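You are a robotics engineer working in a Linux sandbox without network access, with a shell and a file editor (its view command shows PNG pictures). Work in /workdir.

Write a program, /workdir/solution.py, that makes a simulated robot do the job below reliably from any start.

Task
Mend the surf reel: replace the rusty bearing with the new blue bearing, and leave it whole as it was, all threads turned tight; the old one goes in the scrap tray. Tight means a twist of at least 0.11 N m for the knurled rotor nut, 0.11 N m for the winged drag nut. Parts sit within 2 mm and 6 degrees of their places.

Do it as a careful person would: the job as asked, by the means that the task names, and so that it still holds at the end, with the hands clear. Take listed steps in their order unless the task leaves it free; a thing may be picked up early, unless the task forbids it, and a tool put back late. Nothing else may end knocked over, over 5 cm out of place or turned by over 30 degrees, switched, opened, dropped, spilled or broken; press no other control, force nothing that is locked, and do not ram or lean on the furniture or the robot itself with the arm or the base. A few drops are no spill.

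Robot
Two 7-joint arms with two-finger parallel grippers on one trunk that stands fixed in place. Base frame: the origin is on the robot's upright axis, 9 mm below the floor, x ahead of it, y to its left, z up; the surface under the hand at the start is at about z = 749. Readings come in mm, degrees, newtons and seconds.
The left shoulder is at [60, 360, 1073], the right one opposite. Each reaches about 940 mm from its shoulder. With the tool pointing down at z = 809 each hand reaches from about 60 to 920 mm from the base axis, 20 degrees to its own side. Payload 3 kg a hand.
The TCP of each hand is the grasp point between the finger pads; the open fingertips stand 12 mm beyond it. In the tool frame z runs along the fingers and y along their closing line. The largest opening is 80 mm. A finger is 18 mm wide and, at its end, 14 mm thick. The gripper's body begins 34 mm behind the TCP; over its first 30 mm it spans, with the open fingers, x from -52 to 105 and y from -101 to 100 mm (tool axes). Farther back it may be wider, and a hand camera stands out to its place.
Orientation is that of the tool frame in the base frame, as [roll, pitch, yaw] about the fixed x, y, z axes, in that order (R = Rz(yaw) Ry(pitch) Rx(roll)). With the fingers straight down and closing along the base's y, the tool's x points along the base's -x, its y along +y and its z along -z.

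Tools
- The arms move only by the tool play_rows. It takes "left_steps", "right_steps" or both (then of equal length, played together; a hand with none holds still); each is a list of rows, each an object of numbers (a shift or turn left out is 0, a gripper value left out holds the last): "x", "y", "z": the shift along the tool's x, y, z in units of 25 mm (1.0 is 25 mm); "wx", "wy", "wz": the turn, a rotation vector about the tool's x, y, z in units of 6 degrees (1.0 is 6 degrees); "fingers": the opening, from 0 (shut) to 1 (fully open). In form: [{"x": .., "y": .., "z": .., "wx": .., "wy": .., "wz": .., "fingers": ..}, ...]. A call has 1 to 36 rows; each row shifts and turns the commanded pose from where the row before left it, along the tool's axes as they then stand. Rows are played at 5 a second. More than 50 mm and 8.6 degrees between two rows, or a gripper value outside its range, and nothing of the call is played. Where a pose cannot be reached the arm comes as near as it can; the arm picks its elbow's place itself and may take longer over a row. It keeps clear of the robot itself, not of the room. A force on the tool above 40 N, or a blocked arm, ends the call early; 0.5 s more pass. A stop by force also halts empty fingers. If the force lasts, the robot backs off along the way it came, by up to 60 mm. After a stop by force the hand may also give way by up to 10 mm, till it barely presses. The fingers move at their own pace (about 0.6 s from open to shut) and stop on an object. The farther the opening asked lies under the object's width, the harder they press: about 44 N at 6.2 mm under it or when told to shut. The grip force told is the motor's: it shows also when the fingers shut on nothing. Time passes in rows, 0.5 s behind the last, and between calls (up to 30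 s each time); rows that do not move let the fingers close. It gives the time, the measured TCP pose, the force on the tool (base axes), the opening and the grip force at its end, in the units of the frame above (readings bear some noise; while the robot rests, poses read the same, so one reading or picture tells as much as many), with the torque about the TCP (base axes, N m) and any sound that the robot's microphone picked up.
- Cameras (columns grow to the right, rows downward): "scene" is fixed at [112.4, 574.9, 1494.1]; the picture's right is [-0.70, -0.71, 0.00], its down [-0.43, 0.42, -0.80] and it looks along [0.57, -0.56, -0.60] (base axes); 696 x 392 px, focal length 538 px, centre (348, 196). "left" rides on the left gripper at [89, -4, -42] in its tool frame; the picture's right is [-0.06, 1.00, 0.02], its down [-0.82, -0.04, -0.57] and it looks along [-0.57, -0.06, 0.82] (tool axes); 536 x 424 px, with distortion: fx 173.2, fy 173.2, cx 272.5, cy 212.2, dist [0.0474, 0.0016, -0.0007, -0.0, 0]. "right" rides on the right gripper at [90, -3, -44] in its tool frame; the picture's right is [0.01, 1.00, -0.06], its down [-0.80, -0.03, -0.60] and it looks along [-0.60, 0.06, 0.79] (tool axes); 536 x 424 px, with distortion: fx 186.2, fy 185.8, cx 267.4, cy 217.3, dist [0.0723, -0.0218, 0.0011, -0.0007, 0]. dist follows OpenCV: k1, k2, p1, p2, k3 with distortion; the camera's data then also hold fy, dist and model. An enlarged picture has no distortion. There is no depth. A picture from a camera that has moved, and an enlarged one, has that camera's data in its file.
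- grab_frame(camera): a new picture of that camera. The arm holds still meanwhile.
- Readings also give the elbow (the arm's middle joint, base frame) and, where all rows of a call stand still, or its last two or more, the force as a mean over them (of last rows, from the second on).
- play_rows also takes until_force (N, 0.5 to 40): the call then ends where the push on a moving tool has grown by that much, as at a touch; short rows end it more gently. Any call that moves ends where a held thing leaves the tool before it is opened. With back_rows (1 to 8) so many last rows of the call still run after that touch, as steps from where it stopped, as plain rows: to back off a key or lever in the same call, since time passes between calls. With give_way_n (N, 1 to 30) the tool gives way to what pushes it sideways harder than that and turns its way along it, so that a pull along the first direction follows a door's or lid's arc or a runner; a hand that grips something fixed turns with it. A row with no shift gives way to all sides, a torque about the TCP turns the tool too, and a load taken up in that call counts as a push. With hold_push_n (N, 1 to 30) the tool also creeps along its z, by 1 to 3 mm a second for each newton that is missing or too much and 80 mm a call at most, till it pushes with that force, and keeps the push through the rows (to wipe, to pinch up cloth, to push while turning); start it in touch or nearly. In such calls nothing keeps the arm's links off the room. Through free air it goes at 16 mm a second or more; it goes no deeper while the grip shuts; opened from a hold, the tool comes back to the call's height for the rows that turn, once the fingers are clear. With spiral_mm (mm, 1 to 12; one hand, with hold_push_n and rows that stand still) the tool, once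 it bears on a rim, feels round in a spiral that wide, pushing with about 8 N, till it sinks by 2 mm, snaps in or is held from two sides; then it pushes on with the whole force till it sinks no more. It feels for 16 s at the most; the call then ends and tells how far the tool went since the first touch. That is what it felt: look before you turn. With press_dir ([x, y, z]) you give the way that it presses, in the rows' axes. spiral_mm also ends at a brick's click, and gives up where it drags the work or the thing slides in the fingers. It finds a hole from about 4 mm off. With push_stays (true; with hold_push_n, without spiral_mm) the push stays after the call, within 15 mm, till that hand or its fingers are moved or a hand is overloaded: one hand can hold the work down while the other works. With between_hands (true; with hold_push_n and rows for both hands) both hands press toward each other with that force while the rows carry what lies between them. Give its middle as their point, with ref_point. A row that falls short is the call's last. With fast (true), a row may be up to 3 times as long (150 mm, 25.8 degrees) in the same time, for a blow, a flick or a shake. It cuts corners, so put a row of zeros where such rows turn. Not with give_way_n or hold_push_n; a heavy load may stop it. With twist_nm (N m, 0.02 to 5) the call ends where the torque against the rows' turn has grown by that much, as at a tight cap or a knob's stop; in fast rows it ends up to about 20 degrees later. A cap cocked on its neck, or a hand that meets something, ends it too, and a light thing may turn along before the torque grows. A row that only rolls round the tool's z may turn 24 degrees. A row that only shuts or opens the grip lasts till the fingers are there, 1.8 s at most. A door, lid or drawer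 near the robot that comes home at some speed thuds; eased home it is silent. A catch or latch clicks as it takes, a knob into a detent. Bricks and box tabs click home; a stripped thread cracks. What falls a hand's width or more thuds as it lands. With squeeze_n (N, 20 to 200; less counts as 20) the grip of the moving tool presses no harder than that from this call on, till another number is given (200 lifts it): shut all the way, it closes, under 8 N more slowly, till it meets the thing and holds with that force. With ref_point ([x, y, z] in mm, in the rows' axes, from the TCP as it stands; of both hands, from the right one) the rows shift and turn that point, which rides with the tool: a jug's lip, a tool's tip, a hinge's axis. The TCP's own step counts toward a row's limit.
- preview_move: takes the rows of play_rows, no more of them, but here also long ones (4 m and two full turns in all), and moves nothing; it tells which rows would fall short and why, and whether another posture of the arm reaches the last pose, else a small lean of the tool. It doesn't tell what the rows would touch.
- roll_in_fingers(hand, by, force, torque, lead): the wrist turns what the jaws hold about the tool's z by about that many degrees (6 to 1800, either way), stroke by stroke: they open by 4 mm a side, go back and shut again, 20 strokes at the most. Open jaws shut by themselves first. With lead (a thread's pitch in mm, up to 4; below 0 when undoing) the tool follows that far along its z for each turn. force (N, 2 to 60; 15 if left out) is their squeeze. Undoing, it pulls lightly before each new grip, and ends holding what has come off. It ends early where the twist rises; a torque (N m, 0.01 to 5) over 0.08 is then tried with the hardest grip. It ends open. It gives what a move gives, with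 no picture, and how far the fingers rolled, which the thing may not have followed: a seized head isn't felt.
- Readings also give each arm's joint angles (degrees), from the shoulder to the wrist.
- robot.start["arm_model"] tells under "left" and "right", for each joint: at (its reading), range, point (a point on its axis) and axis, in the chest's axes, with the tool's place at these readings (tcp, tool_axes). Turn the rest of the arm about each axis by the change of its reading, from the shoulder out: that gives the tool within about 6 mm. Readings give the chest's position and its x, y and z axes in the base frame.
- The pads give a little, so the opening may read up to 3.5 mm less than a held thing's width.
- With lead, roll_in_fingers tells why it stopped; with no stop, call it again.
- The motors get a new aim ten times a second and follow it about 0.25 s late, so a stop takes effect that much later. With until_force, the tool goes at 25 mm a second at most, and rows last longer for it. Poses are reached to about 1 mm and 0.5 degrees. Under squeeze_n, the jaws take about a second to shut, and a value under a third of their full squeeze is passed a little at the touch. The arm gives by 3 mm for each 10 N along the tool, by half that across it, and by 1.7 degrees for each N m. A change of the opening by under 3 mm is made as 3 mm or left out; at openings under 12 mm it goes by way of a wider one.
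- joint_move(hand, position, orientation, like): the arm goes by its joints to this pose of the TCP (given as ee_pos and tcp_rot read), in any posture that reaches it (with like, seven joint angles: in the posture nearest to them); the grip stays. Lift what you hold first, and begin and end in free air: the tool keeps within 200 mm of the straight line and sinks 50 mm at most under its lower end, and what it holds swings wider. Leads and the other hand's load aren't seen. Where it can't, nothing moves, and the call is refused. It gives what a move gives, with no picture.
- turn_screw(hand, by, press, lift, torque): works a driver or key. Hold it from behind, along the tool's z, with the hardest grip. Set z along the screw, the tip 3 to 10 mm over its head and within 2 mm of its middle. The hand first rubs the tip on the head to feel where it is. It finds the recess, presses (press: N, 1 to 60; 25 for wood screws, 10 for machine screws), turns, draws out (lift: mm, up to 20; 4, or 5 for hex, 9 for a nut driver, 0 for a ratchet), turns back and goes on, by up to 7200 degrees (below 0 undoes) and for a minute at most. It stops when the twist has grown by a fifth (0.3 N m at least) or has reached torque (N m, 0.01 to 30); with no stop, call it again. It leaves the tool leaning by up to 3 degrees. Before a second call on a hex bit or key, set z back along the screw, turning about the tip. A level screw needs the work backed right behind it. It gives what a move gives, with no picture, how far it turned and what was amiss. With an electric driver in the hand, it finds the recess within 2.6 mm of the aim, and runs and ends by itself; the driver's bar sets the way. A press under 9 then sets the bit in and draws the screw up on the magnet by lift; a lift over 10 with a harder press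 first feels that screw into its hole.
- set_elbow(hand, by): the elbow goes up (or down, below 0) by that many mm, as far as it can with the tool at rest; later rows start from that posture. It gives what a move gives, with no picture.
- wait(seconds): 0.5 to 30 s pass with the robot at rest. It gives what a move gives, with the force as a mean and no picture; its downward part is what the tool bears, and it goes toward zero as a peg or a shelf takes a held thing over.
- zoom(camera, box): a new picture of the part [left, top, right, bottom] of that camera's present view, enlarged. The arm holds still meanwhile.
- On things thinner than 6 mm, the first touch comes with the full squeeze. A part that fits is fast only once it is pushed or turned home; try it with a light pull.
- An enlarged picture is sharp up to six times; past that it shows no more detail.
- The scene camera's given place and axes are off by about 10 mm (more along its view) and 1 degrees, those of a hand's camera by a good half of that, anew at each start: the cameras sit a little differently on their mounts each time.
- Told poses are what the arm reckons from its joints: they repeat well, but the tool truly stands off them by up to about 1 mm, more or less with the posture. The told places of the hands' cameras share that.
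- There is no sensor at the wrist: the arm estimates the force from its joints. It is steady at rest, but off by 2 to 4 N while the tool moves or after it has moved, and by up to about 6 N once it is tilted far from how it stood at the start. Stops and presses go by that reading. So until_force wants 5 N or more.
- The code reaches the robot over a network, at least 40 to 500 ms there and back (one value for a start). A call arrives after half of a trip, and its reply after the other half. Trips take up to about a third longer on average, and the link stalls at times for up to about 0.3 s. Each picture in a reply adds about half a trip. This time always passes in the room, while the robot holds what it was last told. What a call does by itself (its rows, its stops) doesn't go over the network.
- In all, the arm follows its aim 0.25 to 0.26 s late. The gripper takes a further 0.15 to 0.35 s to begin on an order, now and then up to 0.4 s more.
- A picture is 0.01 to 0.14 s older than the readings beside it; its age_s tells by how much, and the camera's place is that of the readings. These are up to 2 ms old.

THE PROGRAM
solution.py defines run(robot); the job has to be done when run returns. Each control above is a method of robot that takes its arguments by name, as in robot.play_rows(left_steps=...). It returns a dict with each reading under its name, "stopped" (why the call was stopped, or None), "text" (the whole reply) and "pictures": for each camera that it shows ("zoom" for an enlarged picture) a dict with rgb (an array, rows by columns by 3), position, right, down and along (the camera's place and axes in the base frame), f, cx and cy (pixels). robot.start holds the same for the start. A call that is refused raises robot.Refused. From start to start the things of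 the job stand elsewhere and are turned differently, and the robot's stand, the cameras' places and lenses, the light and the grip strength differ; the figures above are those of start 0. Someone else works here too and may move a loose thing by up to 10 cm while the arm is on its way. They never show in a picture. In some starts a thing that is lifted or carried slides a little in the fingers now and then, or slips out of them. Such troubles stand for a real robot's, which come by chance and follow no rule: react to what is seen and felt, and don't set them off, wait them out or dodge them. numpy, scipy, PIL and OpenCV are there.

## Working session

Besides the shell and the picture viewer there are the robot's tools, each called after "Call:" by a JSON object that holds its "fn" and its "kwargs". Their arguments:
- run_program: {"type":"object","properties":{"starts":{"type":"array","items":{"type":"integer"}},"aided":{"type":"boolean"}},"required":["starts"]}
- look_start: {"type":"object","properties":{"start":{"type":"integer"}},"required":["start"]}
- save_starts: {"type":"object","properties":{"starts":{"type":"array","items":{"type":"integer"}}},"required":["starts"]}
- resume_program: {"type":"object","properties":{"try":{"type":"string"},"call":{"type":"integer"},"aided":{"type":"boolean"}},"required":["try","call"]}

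Start 0 reads:
clock: 0.0
left_ee_pos: [581.3, 240.0, 1189.8]
left_tcp_rot: [180.0, 0.0, -180.0]
left_contact_force: [0.1, 0.1, -0.1]
left_torque: [-0.01, 0.05, 0.02]
left_width: 80.0
left_grasp_force: 0.2
left_joint angles: [7.4, -5.2, 5.3, 107.0, 0.5, 78.1, 12.6]
left_elbow: [112.0, 345.8, 1394.9]
right_ee_pos: [586.7, -172.5, 1201.5]
right_tcp_rot: [-180.0, -0.1, 179.9]
right_contact_force: [0.0, 0.0, 0.1]
right_torque: [-0.01, 0.0, 0.01]
right_width: 80.0
right_grasp_force: 0.0
right_joint angles: [14.5, -0.6, 5.1, 100.0, 0.1, 80.7, 19.6]
right_elbow: [134.0, -333.1, 1389.9]
chest position: [0.0, -0.0, 1073.1]
chest axes: [[1.0, -0.0002, 0.0], [0.0002, 1.0, 0.0], [0.0, 0.0, 1.0]]
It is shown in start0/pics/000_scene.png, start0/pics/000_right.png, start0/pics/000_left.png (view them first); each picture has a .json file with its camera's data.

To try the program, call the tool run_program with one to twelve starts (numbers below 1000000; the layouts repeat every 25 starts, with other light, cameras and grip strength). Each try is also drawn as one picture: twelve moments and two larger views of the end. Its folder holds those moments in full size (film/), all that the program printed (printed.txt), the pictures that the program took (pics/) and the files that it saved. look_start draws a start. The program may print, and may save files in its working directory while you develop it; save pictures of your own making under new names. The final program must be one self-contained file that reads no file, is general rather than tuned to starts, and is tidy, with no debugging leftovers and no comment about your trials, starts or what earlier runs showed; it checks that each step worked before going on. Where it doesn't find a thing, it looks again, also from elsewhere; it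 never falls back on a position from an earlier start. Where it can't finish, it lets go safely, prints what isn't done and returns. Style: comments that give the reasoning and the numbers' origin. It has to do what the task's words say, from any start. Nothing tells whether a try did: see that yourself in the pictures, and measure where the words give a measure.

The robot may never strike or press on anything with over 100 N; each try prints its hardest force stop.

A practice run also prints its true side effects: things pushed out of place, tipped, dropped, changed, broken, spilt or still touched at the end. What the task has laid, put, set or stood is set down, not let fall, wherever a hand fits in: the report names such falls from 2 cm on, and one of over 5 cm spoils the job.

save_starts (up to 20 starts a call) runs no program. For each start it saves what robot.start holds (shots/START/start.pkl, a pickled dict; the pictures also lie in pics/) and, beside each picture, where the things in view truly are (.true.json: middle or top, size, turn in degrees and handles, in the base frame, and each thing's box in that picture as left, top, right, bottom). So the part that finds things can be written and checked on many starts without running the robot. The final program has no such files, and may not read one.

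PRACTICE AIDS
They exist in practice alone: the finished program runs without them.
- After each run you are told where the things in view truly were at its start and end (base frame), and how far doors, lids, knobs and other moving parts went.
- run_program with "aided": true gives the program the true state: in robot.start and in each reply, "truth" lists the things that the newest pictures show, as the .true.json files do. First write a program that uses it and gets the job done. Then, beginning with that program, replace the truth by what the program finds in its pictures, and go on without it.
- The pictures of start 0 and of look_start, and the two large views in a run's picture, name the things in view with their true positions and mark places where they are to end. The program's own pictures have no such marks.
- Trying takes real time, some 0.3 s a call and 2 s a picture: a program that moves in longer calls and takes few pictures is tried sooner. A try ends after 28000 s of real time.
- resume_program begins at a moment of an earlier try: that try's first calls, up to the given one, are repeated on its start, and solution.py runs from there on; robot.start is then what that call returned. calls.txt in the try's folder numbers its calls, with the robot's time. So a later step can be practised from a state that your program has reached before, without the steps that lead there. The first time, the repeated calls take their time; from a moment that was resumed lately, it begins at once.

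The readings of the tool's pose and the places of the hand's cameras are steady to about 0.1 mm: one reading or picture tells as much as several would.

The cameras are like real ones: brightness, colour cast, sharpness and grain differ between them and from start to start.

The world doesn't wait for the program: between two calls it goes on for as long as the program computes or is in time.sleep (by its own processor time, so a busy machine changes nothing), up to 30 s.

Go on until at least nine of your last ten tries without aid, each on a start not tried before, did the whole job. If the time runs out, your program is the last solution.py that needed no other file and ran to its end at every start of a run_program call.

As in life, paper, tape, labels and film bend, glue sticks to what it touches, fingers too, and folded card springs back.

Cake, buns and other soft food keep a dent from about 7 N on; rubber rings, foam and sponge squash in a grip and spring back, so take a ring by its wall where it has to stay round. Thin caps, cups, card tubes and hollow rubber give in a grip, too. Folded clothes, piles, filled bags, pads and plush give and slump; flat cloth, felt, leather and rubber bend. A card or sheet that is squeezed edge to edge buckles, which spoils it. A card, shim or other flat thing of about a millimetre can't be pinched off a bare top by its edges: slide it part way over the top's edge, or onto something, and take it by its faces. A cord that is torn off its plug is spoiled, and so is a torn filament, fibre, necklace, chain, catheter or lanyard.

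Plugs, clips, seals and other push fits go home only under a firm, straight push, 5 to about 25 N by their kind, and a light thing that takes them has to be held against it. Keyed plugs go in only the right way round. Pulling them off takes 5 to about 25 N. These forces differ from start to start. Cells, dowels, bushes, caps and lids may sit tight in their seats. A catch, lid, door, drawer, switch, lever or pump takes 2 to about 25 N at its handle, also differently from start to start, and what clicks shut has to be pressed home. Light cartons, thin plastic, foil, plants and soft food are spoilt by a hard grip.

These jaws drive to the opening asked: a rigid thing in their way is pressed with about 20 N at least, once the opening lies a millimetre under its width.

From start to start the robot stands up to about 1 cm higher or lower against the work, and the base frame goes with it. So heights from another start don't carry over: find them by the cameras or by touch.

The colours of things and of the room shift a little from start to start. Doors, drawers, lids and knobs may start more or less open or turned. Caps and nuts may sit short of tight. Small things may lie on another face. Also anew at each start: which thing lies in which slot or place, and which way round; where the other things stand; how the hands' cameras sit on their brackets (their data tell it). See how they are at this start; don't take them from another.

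```bash
cd /workdir; ls -laR . | head -50; cat start0/pics/*.json; nproc; python3 -V
```

```text
.:
total 16
drwxr-xr-x  4 agent agent 4096 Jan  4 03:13 .
drwxr-xr-x 22 root  root  4096 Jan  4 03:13 ..
drwxr-xr-x  2 agent agent 4096 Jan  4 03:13 pics
drwxr-xr-x  3 agent agent 4096 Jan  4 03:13 start0

./pics:
total 8
drwxr-xr-x 2 agent agent 4096 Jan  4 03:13 .
drwxr-xr-x 4 agent agent 4096 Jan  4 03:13 ..

./start0:
total 12
drwxr-xr-x 3 agent agent 4096 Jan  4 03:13 .
drwxr-xr-x 4 agent agent 4096 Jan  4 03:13 ..
drwxr-xr-x 2 agent agent 4096 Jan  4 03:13 pics

./start0/pics:
total 1116
drwxr-xr-x 2 agent agent   4096 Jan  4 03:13 .
drwxr-xr-x 3 agent agent   4096 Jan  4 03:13 ..
-rw-r--r-- 1 agent agent    274 Jan  1  1970 000_left.json
-rw-r--r-- 1 agent agent 321933 Jan  1  1970 000_left.png
-rw-r--r-- 1 agent agent    276 Jan  1  1970 000_right.json
-rw-r--r-- 1 agent agent 344966 Jan  1  1970 000_right.png
-rw-r--r-- 1 agent agent    194 Jan  1  1970 000_scene.json
-rw-r--r-- 1 agent agent 446597 Jan  1  1970 000_scene.png
{"position": [492.5, 237.9, 1231.2], "right": [0.0639, 0.9977, -0.0227], "down": [0.8182, -0.0394, 0.5737], "along": [0.5715, -0.0553, -0.8188], "f": 173.2, "cx": 272.5, "cy": 212.2, "fy": 173.2, "dist": [0.0474, 0.0016, -0.0007, -0.0, 0], "model": "radial", "age_s": 0.037}{"position": [496.2, -177.2, 1245.4], "right": [-0.0092, 0.9979, 0.0632], "down": [0.7981, -0.0308, 0.6018], "along": [0.6026, 0.056, -0.7961], "f": 186.2, "cx": 267.4, "cy": 217.3, "fy": 185.8, "dist": [0.0723, -0.0218, 0.0011, -0.0007, 0], "model": "radial", "age_s": 0.024}{"position": [112.4, 574.9, 1494.1], "right": [-0.6999, -0.7142, 0.0], "down": [-0.4271, 0.4185, -0.8015], "along": [0.5725, -0.561, -0.598], "f": 538.5, "cx": 348.0, "cy": 196.0, "age_s": 0.05}2
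Python 3.13.15
```

View /workdir/start0/pics/000_scene.png

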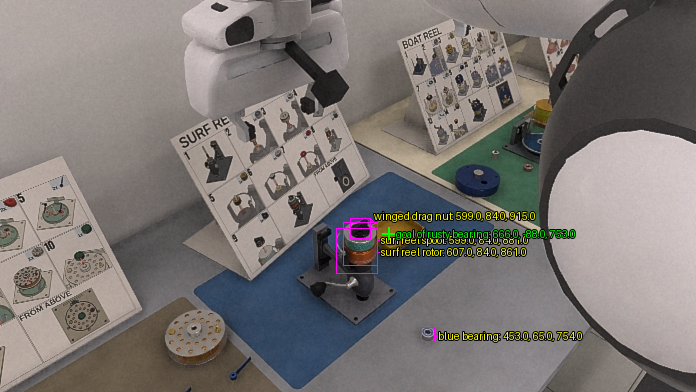

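View /workdir/start0/pics/000_right.png

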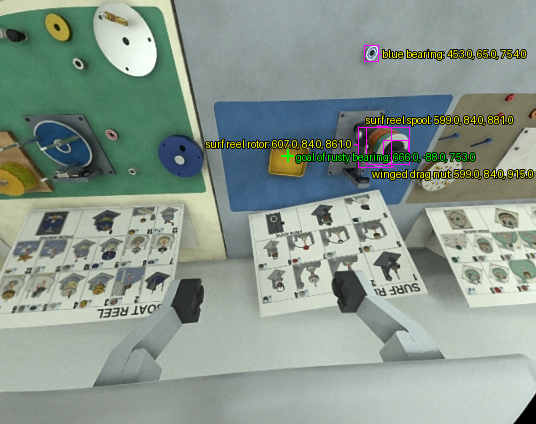

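View /workdir/start0/pics/000_left.png

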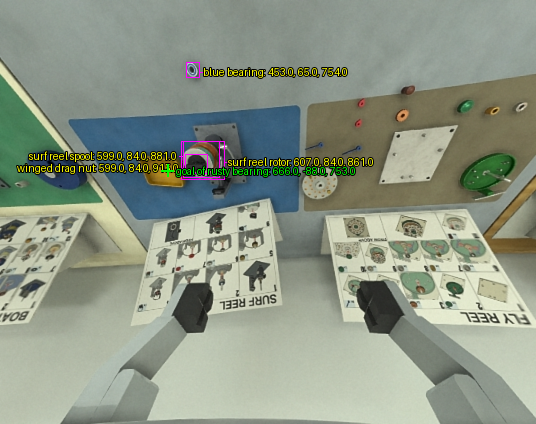

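Call:
{"fn": "save_starts", "kwargs": {"starts": [0,1,2,3,4,5,6,7,8,9,10,11]}}

```text
shots/0: start.pkl, pics/000_scene.true.json, pics/000_right.true.json, pics/000_left.true.json
shots/1: start.pkl, pics/000_scene.true.json, pics/000_right.true.json, pics/000_left.true.json
shots/2: start.pkl, pics/000_scene.true.json, pics/000_right.true.json, pics/000_left.true.json
shots/3: start.pkl, pics/000_scene.true.json, pics/000_right.true.json, pics/000_left.true.json
shots/4: start.pkl, pics/000_scene.true.json, pics/000_right.true.json, pics/000_left.true.json
shots/5: start.pkl, pics/000_scene.true.json, pics/000_right.true.json, pics/000_left.true.json
shots/6: start.pkl, pics/000_scene.true.json, pics/000_right.true.json, pics/000_left.true.json
shots/7: start.pkl, pics/000_scene.true.json, pics/000_right.true.json, pics/000_left.true.json
shots/8: start.pkl, pics/000_scene.true.json, pics/000_right.true.json, pics/000_left.true.json
shots/9: start.pkl, pics/000_scene.true.json, pics/000_right.true.json, pics/000_left.true.json
shots/10: start.pkl, pics/000_scene.true.json, pics/000_right.true.json, pics/000_left.true.json
shots/11: start.pkl, pics/000_scene.true.json, pics/000_right.true.json, pics/000_left.true.json
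```

Call:
{"fn": "look_start", "kwargs": {"start": 1}}

```text
clock: 0.0
left_ee_pos: [504.7, 244.0, 1103.7]
left_tcp_rot: [180.0, 0.1, 179.9]
left_contact_force: [0.0, 0.0, -0.1]
left_torque: [-0.02, 0.0, 0.01]
left_width: 80.0
left_grasp_force: 0.0
left_joint angles: [7.8, -16.7, 6.3, 131.8, 2.0, 64.8, 12.9]
left_elbow: [47.0, 353.1, 1399.0]
right_ee_pos: [572.6, -184.9, 1188.0]
right_tcp_rot: [-180.0, 0.0, 180.0]
right_contact_force: [0.0, 0.0, 0.0]
right_torque: [0.0, -0.01, 0.01]
right_width: 80.0
right_grasp_force: 0.2
right_joint angles: [13.7, -3.8, 5.0, 105.8, 0.3, 78.1, 18.6]
right_elbow: [117.0, -339.0, 1393.9]
chest position: [0.0, 0.1, 1073.1]
chest axes: [[1.0, -0.0003, 0.0], [0.0003, 1.0, 0.0], [0.0, 0.0, 1.0]]
pictures: runs/002_start1/pics/000_scene.png, runs/002_start1/pics/000_right.png, runs/002_start1/pics/000_left.png
```

```bash
cd /workdir; ls shots/0 shots/0/pics; cat shots/0/pics/*.true.json; python3 -c "
import pickle
d=pickle.load(open('shots/0/start.pkl','rb'))
for k,v in d.items():
    if k!='pictures': print(k, v)
    else:
        for c,p in v.items(): print(c,{kk:(vv if kk!='rgb' else vv.shape) for kk,vv in p.items()})
"
```

```text
shots/0:
pics
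start.pkl

shots/0/pics:
000_left.json
000_left.png
000_left.true.json
000_right.json
000_right.png
000_right.true.json
000_scene.json
000_scene.png
000_scene.true.json
{"time_s": 0.0, "things": [{"name": "blue bearing", "centre": [453.0, 65.0, 754.0], "size": [22.0, 22.0, 11.0], "yaw": -21.0, "tilt": 0, "foot_top_z": [749.0, 760.0], "box": [186, 62, 199, 77]}, {"name": "surf reel rotor", "centre": [607.0, 84.0, 861.0], "size": [80.0, 64.0, 56.0], "yaw": -89.0, "tilt": 0, "foot_top_z": [833.0, 889.0], "box": [181, 141, 224, 179]}, {"name": "surf reel spool", "centre": [599.0, 84.0, 881.0], "size": [57.0, 57.0, 49.0], "yaw": -89.0, "tilt": 0, "foot_top_z": [857.0, 906.0], "box": [183, 141, 219, 177]}, {"name": "winged drag nut", "centre": [599.0, 84.0, 915.0], "size": [34.0, 34.0, 19.0], "yaw": -89.0, "tilt": 0, "foot_top_z": [905.0, 924.0], "box": [185, 154, 207, 173]}, {"name": "scrap tray", "top": [666.0, -88.0, 753.0], "size": [92.0, 72.0], "yaw": -97.0}]}{"time_s": 0.0, "things": [{"name": "blue bearing", "centre": [453.0, 65.0, 754.0], "size": [22.0, 22.0, 11.0], "yaw": -21.0, "tilt": 0, "foot_top_z": [749.0, 760.0], "box": [364, 45, 378, 61]}, {"name": "surf reel rotor", "centre": [607.0, 84.0, 861.0], "size": [80.0, 64.0, 56.0], "yaw": -89.0, "tilt": 0, "foot_top_z": [833.0, 889.0], "box": [358, 127, 391, 167]}, {"name": "surf reel spool", "centre": [599.0, 84.0, 881.0], "size": [57.0, 57.0, 49.0], "yaw": -89.0, "tilt": 0, "foot_top_z": [857.0, 906.0], "box": [366, 127, 409, 164]}, {"name": "winged drag nut", "centre": [599.0, 84.0, 915.0], "size": [34.0, 34.0, 19.0], "yaw": -89.0, "tilt": 0, "foot_top_z": [905.0, 924.0], "box": [383, 140, 408, 159]}, {"name": "scrap tray", "top": [666.0, -88.0, 753.0], "size": [92.0, 72.0], "yaw": -97.0}]}{"time_s": 0.0, "things":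 [{"name": "blue bearing", "centre": [453.0, 65.0, 754.0], "size": [22.0, 22.0, 11.0], "yaw": -21.0, "tilt": 0, "foot_top_z": [749.0, 760.0], "box": [421, 327, 434, 341]}, {"name": "surf reel rotor", "centre": [607.0, 84.0, 861.0], "size": [80.0, 64.0, 56.0], "yaw": -89.0, "tilt": 0, "foot_top_z": [833.0, 889.0], "box": [336, 228, 377, 273]}, {"name": "surf reel spool", "centre": [599.0, 84.0, 881.0], "size": [57.0, 57.0, 49.0], "yaw": -89.0, "tilt": 0, "foot_top_z": [857.0, 906.0], "box": [343, 222, 377, 265]}, {"name": "winged drag nut", "centre": [599.0, 84.0, 915.0], "size": [34.0, 34.0, 19.0], "yaw": -89.0, "tilt": 0, "foot_top_z": [905.0, 924.0], "box": [350, 218, 370, 238]}, {"name": "scrap tray", "top": [666.0, -88.0, 753.0], "size": [92.0, 72.0], "yaw": -97.0}]}stopped None
text clock: 0.0
left_ee_pos: [581.3, 240.0, 1189.8]
left_tcp_rot: [180.0, 0.0, -180.0]
left_contact_force: [0.1, 0.1, -0.1]
left_torque: [-0.01, 0.05, 0.02]
left_width: 80.0
left_grasp_force: 0.2
left_joint angles: [7.4, -5.2, 5.3, 107.0, 0.5, 78.1, 12.6]
left_elbow: [112.0, 345.8, 1394.9]
right_ee_pos: [586.7, -172.5, 1201.5]
right_tcp_rot: [-180.0, -0.1, 179.9]
right_contact_force: [0.0, 0.0, 0.1]
right_torque: [-0.01, 0.0, 0.01]
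right_width: 80.0
right_grasp_force: 0.0
right_joint angles: [14.5, -0.6, 5.1, 100.0, 0.1, 80.7, 19.6]
right_elbow: [134.0, -333.1, 1389.9]
chest position: [0.0, -0.0, 1073.1]
chest axes: [[1.0, -0.0002, 0.0], [0.0002, 1.0, 0.0], [0.0, 0.0, 1.0]]
clock 0.0
left_ee_pos [581.3, 240.0, 1189.8]
left_tcp_rot [180.0, 0.0, -180.0]
left_contact_force [0.1, 0.1, -0.1]
left_torque [-0.01, 0.05, 0.02]
left_width 80.0
left_grasp_force 0.2
left_joint angles [7.4, -5.2, 5.3, 107.0, 0.5, 78.1, 12.6]
left_elbow [112.0, 345.8, 1394.9]
right_ee_pos [586.7, -172.5, 1201.5]
right_tcp_rot [-180.0, -0.1, 179.9]
right_contact_force [0.0, 0.0, 0.1]
right_torque [-0.01, 0.0, 0.01]
right_width 80.0
right_grasp_force 0.0
right_joint angles [14.5, -0.6, 5.1, 100.0, 0.1, 80.7, 19.6]
right_elbow [134.0, -333.1, 1389.9]
chest position [0.0, -0.0, 1073.1]
chest axes [[1.0, -0.0002, 0.0], [0.0002, 1.0, 0.0], [0.0, 0.0, 1.0]]
scene {'position': array([ 112.4,  574.9, 1494.1]), 'right': array([-0.6999, -0.7142,  0.    ]), 'down': array([-0.4271,  0.4185, -0.8015]), 'along': array([ 0.5725, -0.561 , -0.598 ]), 'f': 538.5, 'cx': 348.0, 'cy': 196.0, 'age_s': 0.05, 'rgb': (392, 696, 3)}
right {'position': array([ 496.2, -177.2, 1245.4]), 'right': array([-0.0092,  0.9979,  0.0632]), 'down': array([ 0.7981, -0.0308,  0.6018]), 'along': array([ 0.6026,  0.056 , -0.7961]), 'f': 186.2, 'cx': 267.4, 'cy': 217.3, 'fy': 185.8, 'dist': array([ 0.0723, -0.0218,  0.0011, -0.0007,  0.    ]), 'model': 'radial', 'age_s': 0.024, 'rgb': (424, 536, 3)}
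left {'position': array([ 492.5,  237.9, 1231.2]), 'right': array([ 0.0639,  0.9977, -0.0227]), 'down': array([ 0.8182, -0.0394,  0.5737]), 'along': array([ 0.5715, -0.0553, -0.8188]), 'f': 173.2, 'cx': 272.5, 'cy': 212.2, 'fy': 173.2, 'dist': array([ 0.0474,  0.0016, -0.0007, -0.    ,  0.    ]), 'model': 'radial', 'age_s': 0.037, 'rgb': (424, 536, 3)}
arm_model {'left': {'at': [7.37, -5.15, 5.32, 107.03, 0.48, 78.13, 12.55], 'range': [[-164.0, 164.0], [-99.0, 99.0], [-164.0, 164.0], [6.0, 174.0], [-164.0, 164.0], [-33.0, 179.0], [-209.0, 119.0]], 'point': [[60.0, 360.0, 0.0], [60.0, 360.0, 0.0], [31.8, 363.6, 314.7], [112.0, 345.6, 322.1], [495.2, 259.4, 323.7], [495.2, 259.4, 323.7], [581.1, 240.3, 216.7]], 'axis': [[0.0, 0.0, -1.0], [0.1283, 0.9917, 0.0], [0.0891, -0.0115, -0.996], [0.2193, 0.9756, 0.0083], [-0.9551, 0.2129, 0.2061], [0.2176, 0.976, 0.0], [0.0004, -0.0001, 1.0]], 'slides': [False, False, False, False, False, False, False], 'tcp': [581.0, 240.3, 116.7], 'tool_axes': [[-1.0, 0.0003, 0.0004], [0.0003, 1.0, 0.0001], [-0.0004, 0.0001, -1.0]]}, 'right': {'at': [14.51, -0.62, 5.05, 100.01, 0.08, 80.67, 19.59], 'range': [[-164.0, 164.0], [-99.0, 99.0], [-164.0, 164.0], [6.0, 174.0], [-164.0, 164.0], [-33.0, 179.0], [-209.0, 119.0]], 'point': [[60.0, -360.0, 0.0], [60.0, -360.0, 0.0], [56.7, -360.9, 316.0], [134.4, -333.2, 316.9], [504.1, -201.9, 335.7], [504.1, -201.9, 335.7], [586.9, -172.4, 228.6]], 'axis': [[0.0, 0.0, 1.0], [-0.2506, 0.9681, 0.0], [-0.0105, -0.0027, 0.9999], [-0.3349, 0.9423, -0.001], [0.9297, 0.3302, -0.1631], [-0.3346, 0.9423, 0.0004], [-0.001, 0.0001, -1.0]], 'slides': [False, False, False, False, False, False, False], 'tcp': [586.8, -172.4, 128.6], 'tool_axes': [[-1.0, 0.0007, 0.001], [0.0007, 1.0, 0.0001], [-0.001, 0.0001, -1.0]]}}
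```

View /workdir/runs/002_start1/pics/000_scene.png

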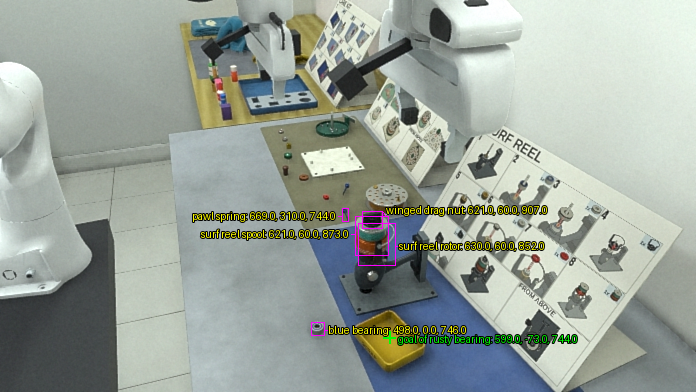

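```bash
cd /workdir; cat > lay.py <<'E'
import json,glob,pickle,sys,os
for s in sorted(int(x) for x in os.listdir('shots')):
    th={}
    for c in ['left','right','scene']:
        for t in json.load(open(f'shots/{s}/pics/000_{c}.true.json'))['things']: th[t['name']]=t
    d=pickle.load(open(f'shots/{s}/start.pkl','rb'))
    print(s,'scene',d['pictures']['scene']['position'],d['pictures']['scene']['f'],'L',d['left_ee_pos'],'R',d['right_ee_pos'])
    for n,t in th.items(): print('    ',n,t.get('centre',t.get('top')),t['size'],t['yaw'],t.get('tilt'),t.get('foot_top_z'))
E
python3 lay.py
cat > solution.py <<'E'
def run(robot):
    r=robot.zoom(camera='scene',box=[165,70,365,290])
    print(r['text'])
    r=robot.zoom(camera='scene',box=[290,205,406,330])
    r=robot.zoom(camera='right',box=[245,185,430,320])
    r=robot.zoom(camera='left',box=[160,110,260,200])
    print({k:v for k,v in r['pictures']['zoom'].items() if k!='rgb'}, r['pictures']['zoom']['rgb'].shape)
    print([m for m in dir(robot) if not m.startswith('_')])
E
```

```text
0 scene [ 112.4  574.9 1494.1] 538.5 L [581.3, 240.0, 1189.8] R [586.7, -172.5, 1201.5]
     blue bearing [453.0, 65.0, 754.0] [22.0, 22.0, 11.0] -21.0 0 [749.0, 760.0]
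     surf reel rotor [607.0, 84.0, 861.0] [80.0, 64.0, 56.0] -89.0 0 [833.0, 889.0]
     surf reel spool [599.0, 84.0, 881.0] [57.0, 57.0, 49.0] -89.0 0 [857.0, 906.0]
     winged drag nut [599.0, 84.0, 915.0] [34.0, 34.0, 19.0] -89.0 0 [905.0, 924.0]
     scrap tray [666.0, -88.0, 753.0] [92.0, 72.0] -97.0 None None
1 scene [ 304.2 -632.4 1431. ] 536.5 L [504.7, 244.0, 1103.7] R [572.6, -184.9, 1188.0]
     blue bearing [498.0, 0.0, 746.0] [22.0, 22.0, 11.0] 30.0 0 [740.0, 751.0]
     surf reel rotor [630.0, 60.0, 852.0] [80.0, 64.0, 56.0] -93.0 0 [824.0, 880.0]
     surf reel spool [621.0, 60.0, 873.0] [57.0, 57.0, 49.0] -93.0 0 [848.0, 897.0]
     winged drag nut [621.0, 60.0, 907.0] [34.0, 34.0, 19.0] 178.0 0 [898.0, 917.0]
     scrap tray [599.0, -73.0, 744.0] [92.0, 72.0] -78.0 None None
     red pawl [651.0, 398.0, 744.0] [16.0, 12.0, 8.0] -54.0 0 [740.0, 748.0]
     pawl spring [669.0, 310.0, 744.0] [11.0, 48.0, 8.0] 170.0 0 [740.0, 748.0]
2 scene [  67.7 -812.7 1681.6] 538.5 L [674.6, 116.3, 1125.6] R [408.7, -316.6, 1116.4]
     blue bearing [625.0, -136.0, 742.0] [22.0, 22.0, 11.0] 97.0 0 [737.0, 748.0]
     surf reel rotor [755.0, -117.0, 849.0] [80.0, 64.0, 56.0] -91.0 0 [821.0, 877.0]
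     surf reel spool [746.0, -117.0, 869.0] [57.0, 57.0, 49.0] -91.0 0 [845.0, 894.0]
     winged drag nut [746.0, -117.0, 904.0] [34.0, 34.0, 19.0] 61.0 0 [894.0, 913.0]
     scrap tray [743.0, -273.0, 741.0] [92.0, 72.0] -87.0 None None
     red pawl [734.0, 272.0, 741.0] [16.0, 12.0, 8.0] 16.0 0 [737.0, 745.0]
     pawl spring [789.0, 229.0, 741.0] [11.0, 48.0, 8.0] -114.0 0 [737.0, 745.0]
     bronze click wheel [674.0, 273.0, 740.0] [22.0, 22.0, 7.0] -59.0 0 [737.0, 744.0]
     fly reel spool [868.0, 170.0, 757.0] [98.0, 98.0, 40.0] -89.0 0 [737.0, 777.0]
3 scene [ 367.3  944.8 1672. ] 538.5 L [609.9, 264.9, 1189.4] R [534.2, -153.2, 1161.2]
     blue bearing [540.0, 143.0, 739.0] [22.0, 22.0, 11.0] 134.0 0 [733.0, 744.0]
     surf reel rotor [661.0, 46.0, 845.0] [80.0, 64.0, 56.0] -95.0 0 [817.0, 873.0]
     surf reel spool [652.0, 47.0, 866.0] [57.0, 57.0, 49.0] -95.0 0 [841.0, 890.0]
     winged drag nut [652.0, 47.0, 901.0] [34.0, 34.0, 19.0] -116.0 0 [891.0, 910.0]
     scrap tray [618.0, -129.0, 744.0] [100.0, 80.0, 22.0] -114.0 0 [733.0, 755.0]
4 scene [ 254.5  871.9 1769.5] 538.5 L [501.8, 364.1, 1154.0] R [605.1, -62.2, 1165.3]
     blue bearing [756.0, 271.0, 737.0] [22.0, 22.0, 11.0] 171.0 0 [732.0, 743.0]
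     surf reel rotor [778.0, 163.0, 844.0] [80.0, 64.0, 56.0] -83.0 0 [816.0, 872.0]
     surf reel spool [770.0, 162.0, 864.0] [57.0, 57.0, 49.0] -83.0 0 [840.0, 889.0]
     winged drag nut [770.0, 162.0, 898.0] [34.0, 34.0, 19.0] -83.0 0 [889.0, 908.0]
     scrap tray [699.0, -6.0, 743.0] [100.0, 80.0, 22.0] -68.0 0 [732.0, 754.0]
5 scene [ 156.3 -543.  1377.3] 481.2 L [631.5, 254.8, 1131.1] R [490.9, -154.2, 1132.4]
     blue bearing [552.0, 162.0, 747.0] [22.0, 22.0, 11.0] 173.0 0 [741.0, 752.0]
     surf reel rotor [583.0, 43.0, 853.0] [80.0, 64.0, 56.0] -89.0 0 [825.0, 881.0]
     surf reel spool [575.0, 42.0, 874.0] [57.0, 57.0, 49.0] -89.0 0 [849.0, 898.0]
     winged drag nut [575.0, 42.0, 909.0] [34.0, 34.0, 19.0] -164.0 0 [900.0, 919.0]
     scrap tray [549.0, -163.0, 752.0] [100.0, 80.0, 22.0] -105.0 0 [741.0, 763.0]
     pawl spring [606.0, 429.0, 745.0] [11.0, 48.0, 8.0] -162.0 0 [741.0, 749.0]
     red pawl [478.0, 398.0, 745.0] [16.0, 12.0, 8.0] -19.0 0 [741.0, 749.0]
     fly reel spool [735.0, 386.0, 761.0] [98.0, 98.0, 40.0] -116.0 0 [741.0, 781.0]
     surf reel leaflet [847.0, 5.0, 874.0] [420.0, 193.0, 265.0] -87.0 0 [741.0, 1007.0]
6 scene [  35.6 -861.7 1622. ] 538.5 L [496.3, 201.0, 1122.5] R [534.0, -255.7, 1178.2]
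     blue bearing [640.0, 92.0, 745.0] [22.0, 22.0, 11.0] 73.0 0 [740.0, 751.0]
     surf reel rotor [538.0, 3.0, 852.0] [80.0, 64.0, 56.0] -92.0 0 [824.0, 880.0]
     surf reel spool [530.0, 4.0, 872.0] [57.0, 57.0, 49.0] -92.0 0 [847.0, 896.0]
     winged drag nut [530.0, 4.0, 907.0] [34.0, 34.0, 19.0] 86.0 0 [898.0, 917.0]
     scrap tray [476.0, -134.0, 743.0] [92.0, 72.0] -118.0 None None
     pawl spring [555.0, 370.0, 744.0] [11.0, 48.0, 8.0] 169.0 0 [740.0, 748.0]
     red pawl [479.0, 392.0, 744.0] [16.0, 12.0, 8.0] -27.0 0 [740.0, 748.0]
     bronze click wheel [488.0, 436.0, 743.0] [22.0, 22.0, 7.0] -97.0 0 [740.0, 747.0]
7 scene [ 629.5  487.5 1602.3] 532.2 L [529.8, 127.1, 1103.0] R [528.8, -215.3, 1112.1]
     blue bearing [615.0, -114.0, 745.0] [22.0, 22.0, 11.0] 43.0 0 [739.0, 750.0]
     surf reel rotor [793.0, -79.0, 851.0] [80.0, 64.0, 56.0] -85.0 0 [823.0, 879.0]
     surf reel spool [785.0, -80.0, 872.0] [57.0, 57.0, 49.0] -85.0 0 [847.0, 896.0]
     winged drag nut [785.0, -80.0, 908.0] [34.0, 34.0, 19.0] -112.0 0 [898.0, 917.0]
     scrap tray [705.0, 85.0, 750.0] [100.0, 80.0, 22.0] -166.0 0 [739.0, 761.0]
     red pawl [721.0, 208.0, 743.0] [16.0, 12.0, 8.0] 2.0 0 [739.0, 747.0]
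     bronze click wheel [672.0, 314.0, 743.0] [22.0, 22.0, 7.0] -89.0 0 [739.0, 746.0]
8 scene [ 334.   109.8 1777.4] 538.5 L [485.7, 262.0, 1167.6] R [481.4, -239.8, 1097.4]
     blue bearing [670.0, 123.0, 746.0] [22.0, 22.0, 11.0] -48.0 0 [740.0, 751.0]
     surf reel rotor [640.0, 13.0, 852.0] [80.0, 64.0, 56.0] -89.0 0 [824.0, 880.0]
     surf reel spool [632.0, 13.0, 873.0] [57.0, 57.0, 49.0] -89.0 0 [848.0, 897.0]
     winged drag nut [632.0, 13.0, 907.0] [34.0, 34.0, 19.0] -89.0 0 [897.0, 916.0]
     scrap tray [581.0, -152.0, 751.0] [100.0, 80.0, 22.0] -83.0 0 [740.0, 762.0]
     gear bridge [476.0, -456.0, 777.0] [103.0, 103.0, 74.0] -46.0 0 [740.0, 814.0]
     red pawl [575.0, 341.0, 744.0] [16.0, 12.0, 8.0] 19.0 0 [740.0, 748.0]
9 scene [ 597.9  934.7 1602.6] 538.5 L [537.5, 108.5, 1182.3] R [450.6, -286.1, 1187.5]
     blue bearing [695.0, 79.0, 745.0] [22.0, 22.0, 11.0] 93.0 0 [739.0, 750.0]
     surf reel rotor [771.0, -83.0, 851.0] [80.0, 64.0, 56.0] -90.0 0 [823.0, 880.0]
     surf reel spool [762.0, -83.0, 872.0] [57.0, 57.0, 49.0] -90.0 0 [847.0, 896.0]
     winged drag nut [762.0, -83.0, 907.0] [34.0, 34.0, 19.0] 22.0 0 [898.0, 917.0]
     scrap tray [767.0, -237.0, 743.0] [92.0, 72.0] -123.0 None None
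10 scene [ 174.4 -529.  1463.4] 505.2 L [553.9, 315.3, 1156.0] R [549.1, -247.2, 1131.4]
     blue bearing [420.0, 100.0, 739.0] [22.0, 22.0, 11.0] 65.0 0 [734.0, 745.0]
     surf reel rotor [550.0, 54.0, 846.0] [80.0, 64.0, 56.0] -93.0 0 [818.0, 874.0]
     surf reel spool [542.0, 55.0, 866.0] [57.0, 57.0, 49.0] -93.0 0 [842.0, 891.0]
     winged drag nut [542.0, 55.0, 901.0] [34.0, 34.0, 19.0] -9.0 0 [892.0, 911.0]
     scrap tray [491.0, -93.0, 745.0] [100.0, 80.0, 22.0] -81.0 0 [734.0, 756.0]
     red pawl [513.0, 393.0, 738.0] [16.0, 12.0, 8.0] -7.0 0 [734.0, 742.0]
     gear cover [515.0, -441.0, 753.0] [103.0, 103.0, 38.0] -66.0 0 [734.0, 772.0]
     pawl spring [639.0, 375.0, 738.0] [11.0, 48.0, 8.0] 165.0 0 [734.0, 742.0]
     bronze click wheel [489.0, 434.0, 737.0] [22.0, 22.0, 7.0] -52.0 0 [734.0, 741.0]
     fly reel spool [732.0, 368.0, 754.0] [98.0, 98.0, 40.0] -158.0 0 [734.0, 774.0]
11 scene [ 511.9  819.2 1549.7] 480.8 L [461.2, 350.5, 1122.0] R [406.9, -59.5, 1103.4]
     blue bearing [662.0, 402.0, 752.0] [22.0, 22.0, 11.0] -20.0 0 [747.0, 758.0]
     surf reel rotor [794.0, 155.0, 859.0] [80.0, 64.0, 56.0] -86.0 0 [831.0, 887.0]
     surf reel spool [786.0, 154.0, 879.0] [57.0, 57.0, 49.0] -86.0 0 [855.0, 904.0]
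     winged drag nut [786.0, 154.0, 915.0] [34.0, 34.0, 19.0] 108.0 0 [905.0, 924.0]
     scrap tray [582.0, 244.0, 758.0] [100.0, 80.0, 22.0] 108.0 0 [747.0, 769.0]
     red pawl [695.0, 434.0, 751.0] [16.0, 12.0, 8.0] 34.0 0 [747.0, 755.0]
```

Call:
{"fn": "run_program", "kwargs": {"starts": [0], "aided": true}}

```text
start 0: the program ran to its end; ended at 0 s after 4 calls; force stops 0; side effects: none; picture: runs/003_start0/film.png
truly, at the start (base frame, mm): blue bearing middle [453.0, 65.0, 754.0], turned -21.0 degrees; surf reel rotor middle [607.0, 84.0, 861.0], turned -89.0 degrees; surf reel spool middle [599.0, 84.0, 881.0], turned -89.0 degrees; winged drag nut middle [599.0, 84.0, 915.0], turned -89.0 degrees; scrap tray top [666.0, -88.0, 753.0], turned -97.0 degrees
truly, at the end (base frame, mm): blue bearing middle [453.0, 65.0, 754.0], turned -21.0 degrees; surf reel rotor middle [607.0, 84.0, 861.0], turned -89.0 degrees; surf reel spool middle [599.0, 84.0, 881.0], turned -89.0 degrees; winged drag nut middle [599.0, 84.0, 915.0], turned -89.0 degrees; scrap tray top [666.0, -88.0, 753.0], turned -97.0 degrees; pawl spring middle [619.0, 333.0, 753.0], turned -167.0 degrees
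1.78 times; it has an f, cx and cy of its own
{'position': array([ 492.4,  238.1, 1231.2]), 'right': array([ 0.0637,  0.9977, -0.0227]), 'down': array([ 0.8182, -0.0392,  0.5736]), 'along': array([ 0.5714, -0.0552, -0.8188]), 'f': 823.8, 'cx': 559.6, 'cy': 477.8, 'age_s': 0.039} (421, 536, 3)
['Refused', 'start']
```

```bash
cd /workdir; ls -R runs/003_start0; cat runs/003_start0/printed.txt; cat runs/003_start0/calls.txt
```

```text
runs/003_start0:
calls.txt
film
film.png
pics
printed.txt
solution.py

runs/003_start0/film:
00_0s.png
01_0s.png
02_0s.png
03_0s.png
04_0s.png
05_0s.png
06_0s.png
07_0s.png
08_0s.png
09_0s.png
10_0s.png
11_0s.png

runs/003_start0/pics:
000_left.json
000_left.png
000_right.json
000_right.png
000_scene.json
000_scene.png
001_zoom.json
001_zoom.png
002_zoom.json
002_zoom.png
003_zoom.json
003_zoom.png
004_zoom.json
004_zoom.png
1.78 times; it has an f, cx and cy of its own
{'position': array([ 492.4,  238.1, 1231.2]), 'right': array([ 0.0637,  0.9977, -0.0227]), 'down': array([ 0.8182, -0.0392,  0.5736]), 'along': array([ 0.5714, -0.0552, -0.8188]), 'f': 823.8, 'cx': 559.6, 'cy': 477.8, 'age_s': 0.039} (421, 536, 3)
['Refused', 'start']
1 0.1 s zoom
2 0.2 s zoom
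3 0.3 s zoom
4 0.4 s zoom
```

View /workdir/runs/003_start0/pics/001_zoom.png

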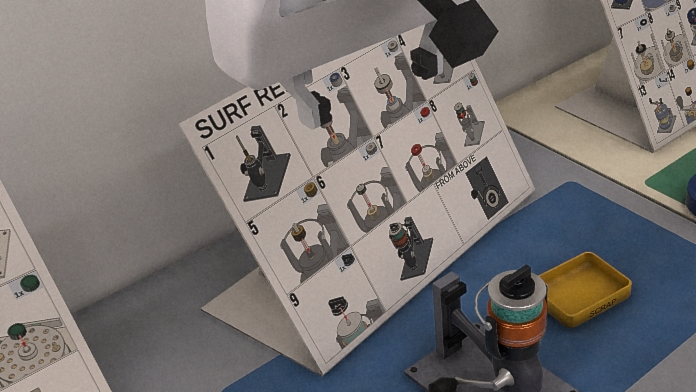

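View /workdir/runs/003_start0/pics/002_zoom.png

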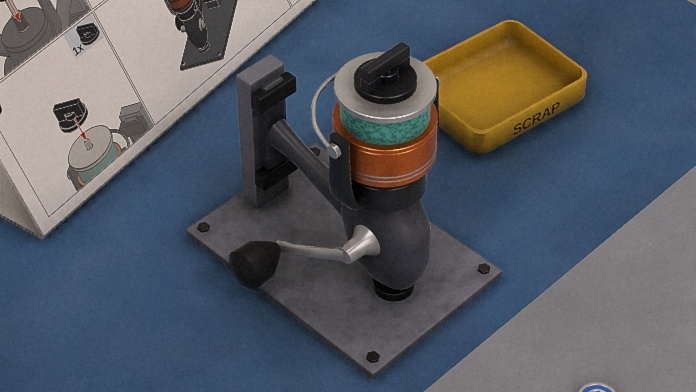

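View /workdir/runs/003_start0/pics/003_zoom.png

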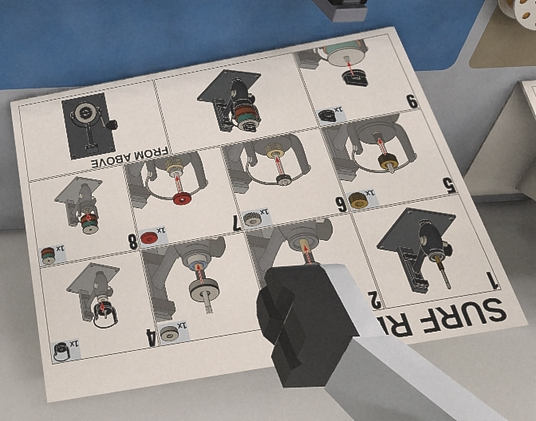

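View /workdir/runs/003_start0/film.png

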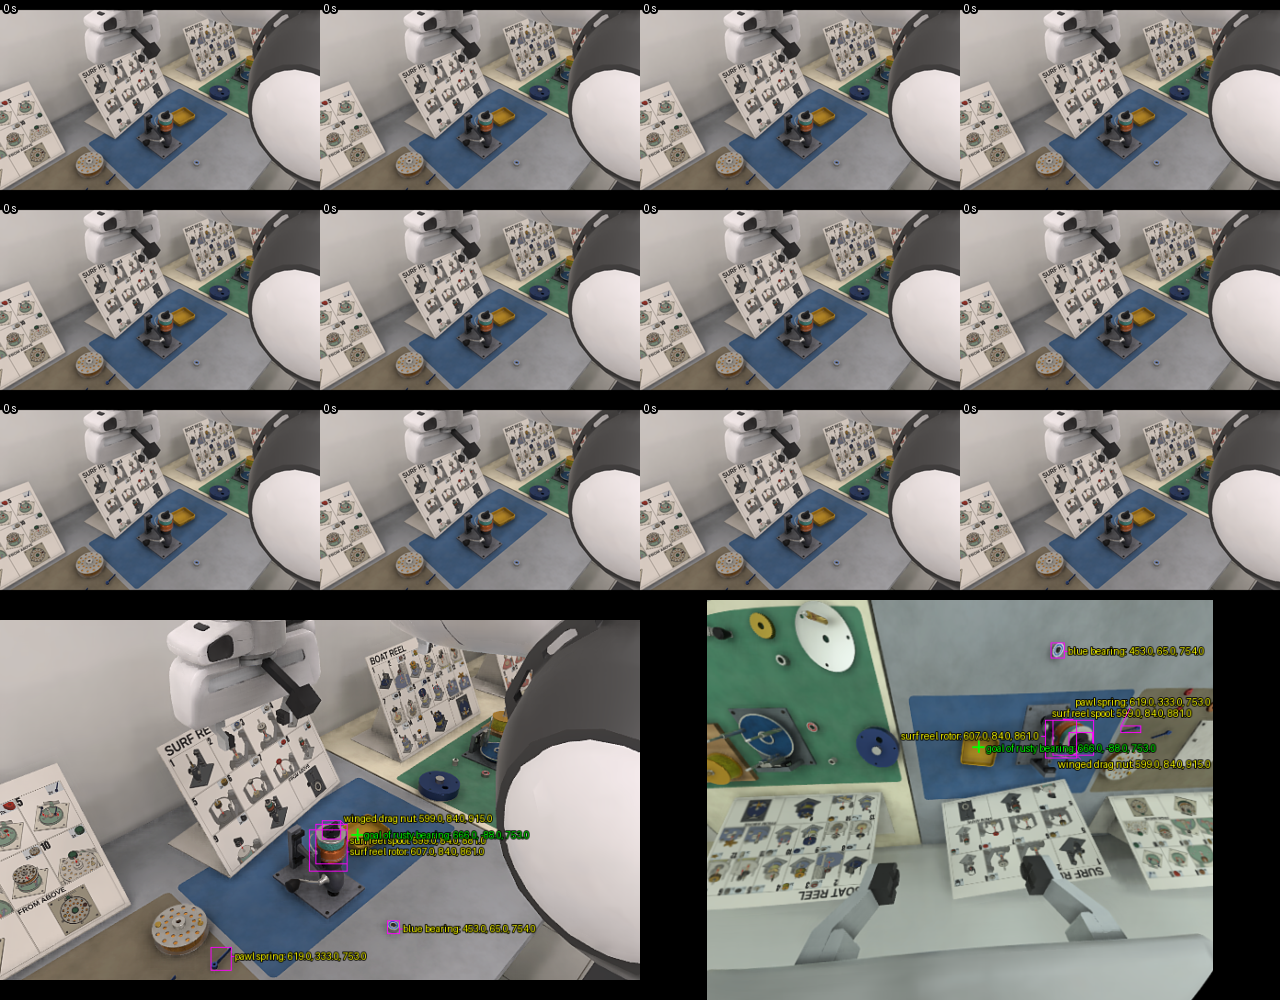

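```bash
mkdir -p /workdir/dev; cd /workdir; cat > dev/base.py <<'E'
import numpy as np, cv2, math
from scipy.spatial.transform import Rotation as Rot

def down(yaw=0.0, pitch=0.0):
    """tool straight down; yaw about base z, pitch leans fingers toward the camera's far side"""
    R0=np.diag([-1.0,1.0,-1.0])
    return Rot.from_euler('z',yaw,degrees=True).as_matrix()@Rot.from_euler('y',-pitch,degrees=True).as_matrix()@R0

class Arm:
    def __init__(s, robot, side, log):
        s.r=robot; s.side=side; s.log=log
    @property
    def last(s): return s.log['last']
    @property
    def pos(s): return np.array(s.last[s.side+'_ee_pos'],float)
    @property
    def R(s): return Rot.from_euler('xyz',s.last[s.side+'_tcp_rot'],degrees=True).as_matrix()
    @property
    def width(s): return s.last[s.side+'_width']
    @property
    def force(s): return np.array(s.last[s.side+'_contact_force'],float)
    def rows(s,p,R,step=40.,turn=8.,fingers=None,p0=None,R0=None):
        p0=s.pos if p0 is None else p0; R0=s.R if R0 is None else R0
        p=np.array(p,float); rv=Rot.from_matrix(R0.T@R).as_rotvec()
        n=max(1,int(math.ceil(max(np.linalg.norm(p-p0)/step,np.degrees(np.linalg.norm(rv))/turn))))
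        out=[];Rc=R0
        for i in range(n):
            d=Rc.T@((p-p0)/n)/25; w=np.degrees(rv)/n/6
            row=dict(x=d[0],y=d[1],z=d[2],wx=w[0],wy=w[1],wz=w[2])
            if fingers is not None: row['fingers']=fingers/80
            out.append({k:float(v) for k,v in row.items()}); Rc=Rc@Rot.from_rotvec(rv/n).as_matrix()
        return out
    def play(s,rows,**kw):
        for i in range(0,len(rows),36):
            r=s.r.play_rows(**{s.side+'_steps':rows[i:i+36]},**kw); s.log['last']=r
            if r['stopped']: break
        return r
    def go(s,p,R=None,step=40.,turn=8.,fingers=None,**kw):
        return s.play(s.rows(p,s.R if R is None else R,step,turn,fingers),**kw)
    def call(s,name,**kw):
        r=getattr(s.r,name)(**kw); s.log['last']=r; return r

def project(cam,P):
    P=np.atleast_2d(np.array(P,float))-np.array(cam['position'])
    x=P@np.array(cam['right']);y=P@np.array(cam['down']);z=P@np.array(cam['along'])
    x=x/z;y=y/z
    if cam.get('dist') is not None:
        k1,k2,p1,p2,k3=cam['dist'];r2=x*x+y*y;f=1+k1*r2+k2*r2**2+k3*r2**3
        x,y=x*f+2*p1*x*y+p2*(r2+2*x*x),y*f+p1*(r2+2*y*y)+2*p2*x*y
    return np.stack([cam['cx']+cam['f']*x,cam['cy']+cam.get('fy',cam['f'])*y],-1)
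E
cat > dev/e1.py <<'E'
def run(robot):
    log={'last':robot.start}
    L=Arm(robot,'left',log);Rr=Arm(robot,'right',log)
    r=L.go([500,420,1190],down())
    print(r['text'],r['pictures'].keys())
    r=Rr.go([600,-20,1080],down(0,45))
    print(r['text'])
    r=robot.grab_frame(camera='right')
    print(r['text'])
E
cat dev/base.py dev/e1.py > solution.py
```

```text
(no output)
```

Call:
{"fn": "run_program", "kwargs": {"starts": [0], "aided": true}}

```text
start 0: the program ran to its end; ended at 4 s after 3 calls; force stops 0; side effects: none; picture: runs/004_start0/film.png
truly, at the start (base frame, mm): blue bearing middle [453.0, 65.0, 754.0], turned -21.0 degrees; surf reel rotor middle [607.0, 84.0, 861.0], turned -89.0 degrees; surf reel spool middle [599.0, 84.0, 881.0], turned -89.0 degrees; winged drag nut middle [599.0, 84.0, 915.0], turned -89.0 degrees; scrap tray top [666.0, -88.0, 753.0], turned -97.0 degrees
truly, at the end (base frame, mm): blue bearing middle [453.0, 65.0, 754.0], turned -21.0 degrees; surf reel rotor middle [607.0, 84.0, 861.0], turned -89.0 degrees; surf reel spool middle [599.0, 84.0, 881.0], turned -89.0 degrees; winged drag nut middle [599.0, 84.0, 915.0], turned -89.0 degrees; scrap tray top [666.0, -88.0, 753.0], turned -97.0 degrees; scrap tray middle [666.0, -88.0, 760.0], turned -97.0 degrees; surf reel leaflet middle [905.0, 20.0, 881.0], turned -78.0 degrees; red pawl middle [530.0, 432.0, 753.0], turned -20.0 degrees; wooden grip middle [516.0, 518.0, 761.0], turned -71.0 degrees; red pawl middle [571.0, 435.0, 753.0], turned -19.0 degrees
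clock: 2.3
left_ee_pos: [499.9, 419.7, 1189.8]
left_tcp_rot: [180.0, 0.0, -180.0]
left_contact_force: [0.4, 0.7, 1.0]
left_torque: [-0.17, 0.28, 0.19]
left_width: 80.0
left_grasp_force: 0.1
left_joint angles: [-0.5, -21.2, -6.1, 123.3, -2.3, 77.9, -5.8]
left_elbow: [22.0, 368.0, 1396.9]
right_ee_pos: [586.7, -172.5, 1201.6]
right_tcp_rot: [-180.0, -0.1, 179.9]
right_contact_force: [-0.5, -2.0, 0.5]
right_torque: [0.12, -0.02, -0.1]
right_width: 80.0
right_grasp_force: 0.1
right_joint angles: [14.5, -0.6, 5.0, 100.0, 0.1, 80.7, 19.6]
right_elbow: [134.0, -333.1, 1389.9]
left joints allow a turn about the tool's z of: [260.0, -130.0]
chest position: [-0.1, -0.0, 1073.1]
chest axes: [[1.0, 0.0, 0.0], [0.0, 1.0, 0.0], [0.0, 0.0, 1.0]] dict_keys([])
clock: 4.4
left_ee_pos: [500.4, 419.5, 1189.4]
left_tcp_rot: [180.0, 0.0, -180.0]
left_contact_force: [0.9, -0.9, -0.3]
left_torque: [0.1, 0.35, 0.14]
left_width: 80.0
left_grasp_force: 0.1
left_joint angles: [-0.5, -21.1, -6.1, 123.3, -2.2, 77.8, -5.7]
left_elbow: [22.0, 368.0, 1396.9]
right_ee_pos: [599.6, -19.8, 1079.9]
right_tcp_rot: [179.9, 45.0, -179.8]
right_contact_force: [0.2, 0.4, -0.5]
right_torque: [0.01, -0.01, -0.16]
right_width: 80.0
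right_grasp_force: 0.0
right_joint angles: [19.5, 4.1, 13.9, 122.6, -62.3, 26.7, 83.7]
right_elbow: [150.0, -306.9, 1382.0]
right joints allow a turn about the tool's z of: [30.0, -290.0]
chest position: [0.0, -0.1, 1073.1]
chest axes: [[1.0, 0.0001, 0.0], [-0.0001, 1.0, 0.0001], [0.0, -0.0001, 1.0]]
taken
```

```bash
cd /workdir; ls runs/004_start0/pics
```

```text
000_left.json
000_left.png
000_right.json
000_right.png
000_scene.json
000_scene.png
003_right.json
003_right.png
```

View /workdir/runs/004_start0/pics/003_right.png

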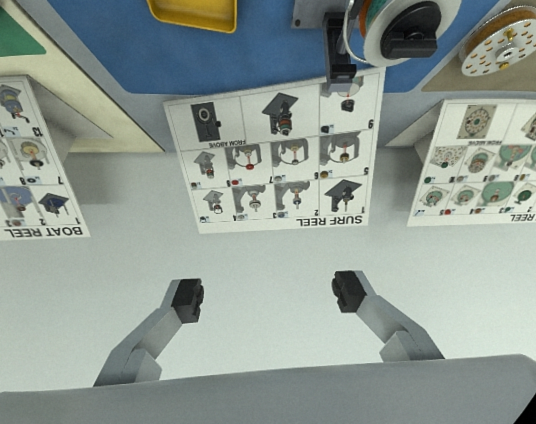

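```bash
cd /workdir; cat > dev/e1.py <<'E'
def run(robot):
    log={'last':robot.start}
    L=Arm(robot,'left',log);Rr=Arm(robot,'right',log)
    r=L.go([500,420,1190],down())
    r=Rr.go([760,-10,1080],down(0,15))
    r=robot.grab_frame(camera='right')
    cam=r['pictures']['right']
    print(r.get('truth'))
    # card plane
    import itertools
    for (x,y) in [(190,110),(270,110),(350,110),(200,180),(270,180),(340,180),(230,230),(310,230)]:
        robot.zoom(camera='right',box=[x-55,y-44,x+55,y+44])
E
cat dev/base.py dev/e1.py > solution.py
```

```text
(no output)
```

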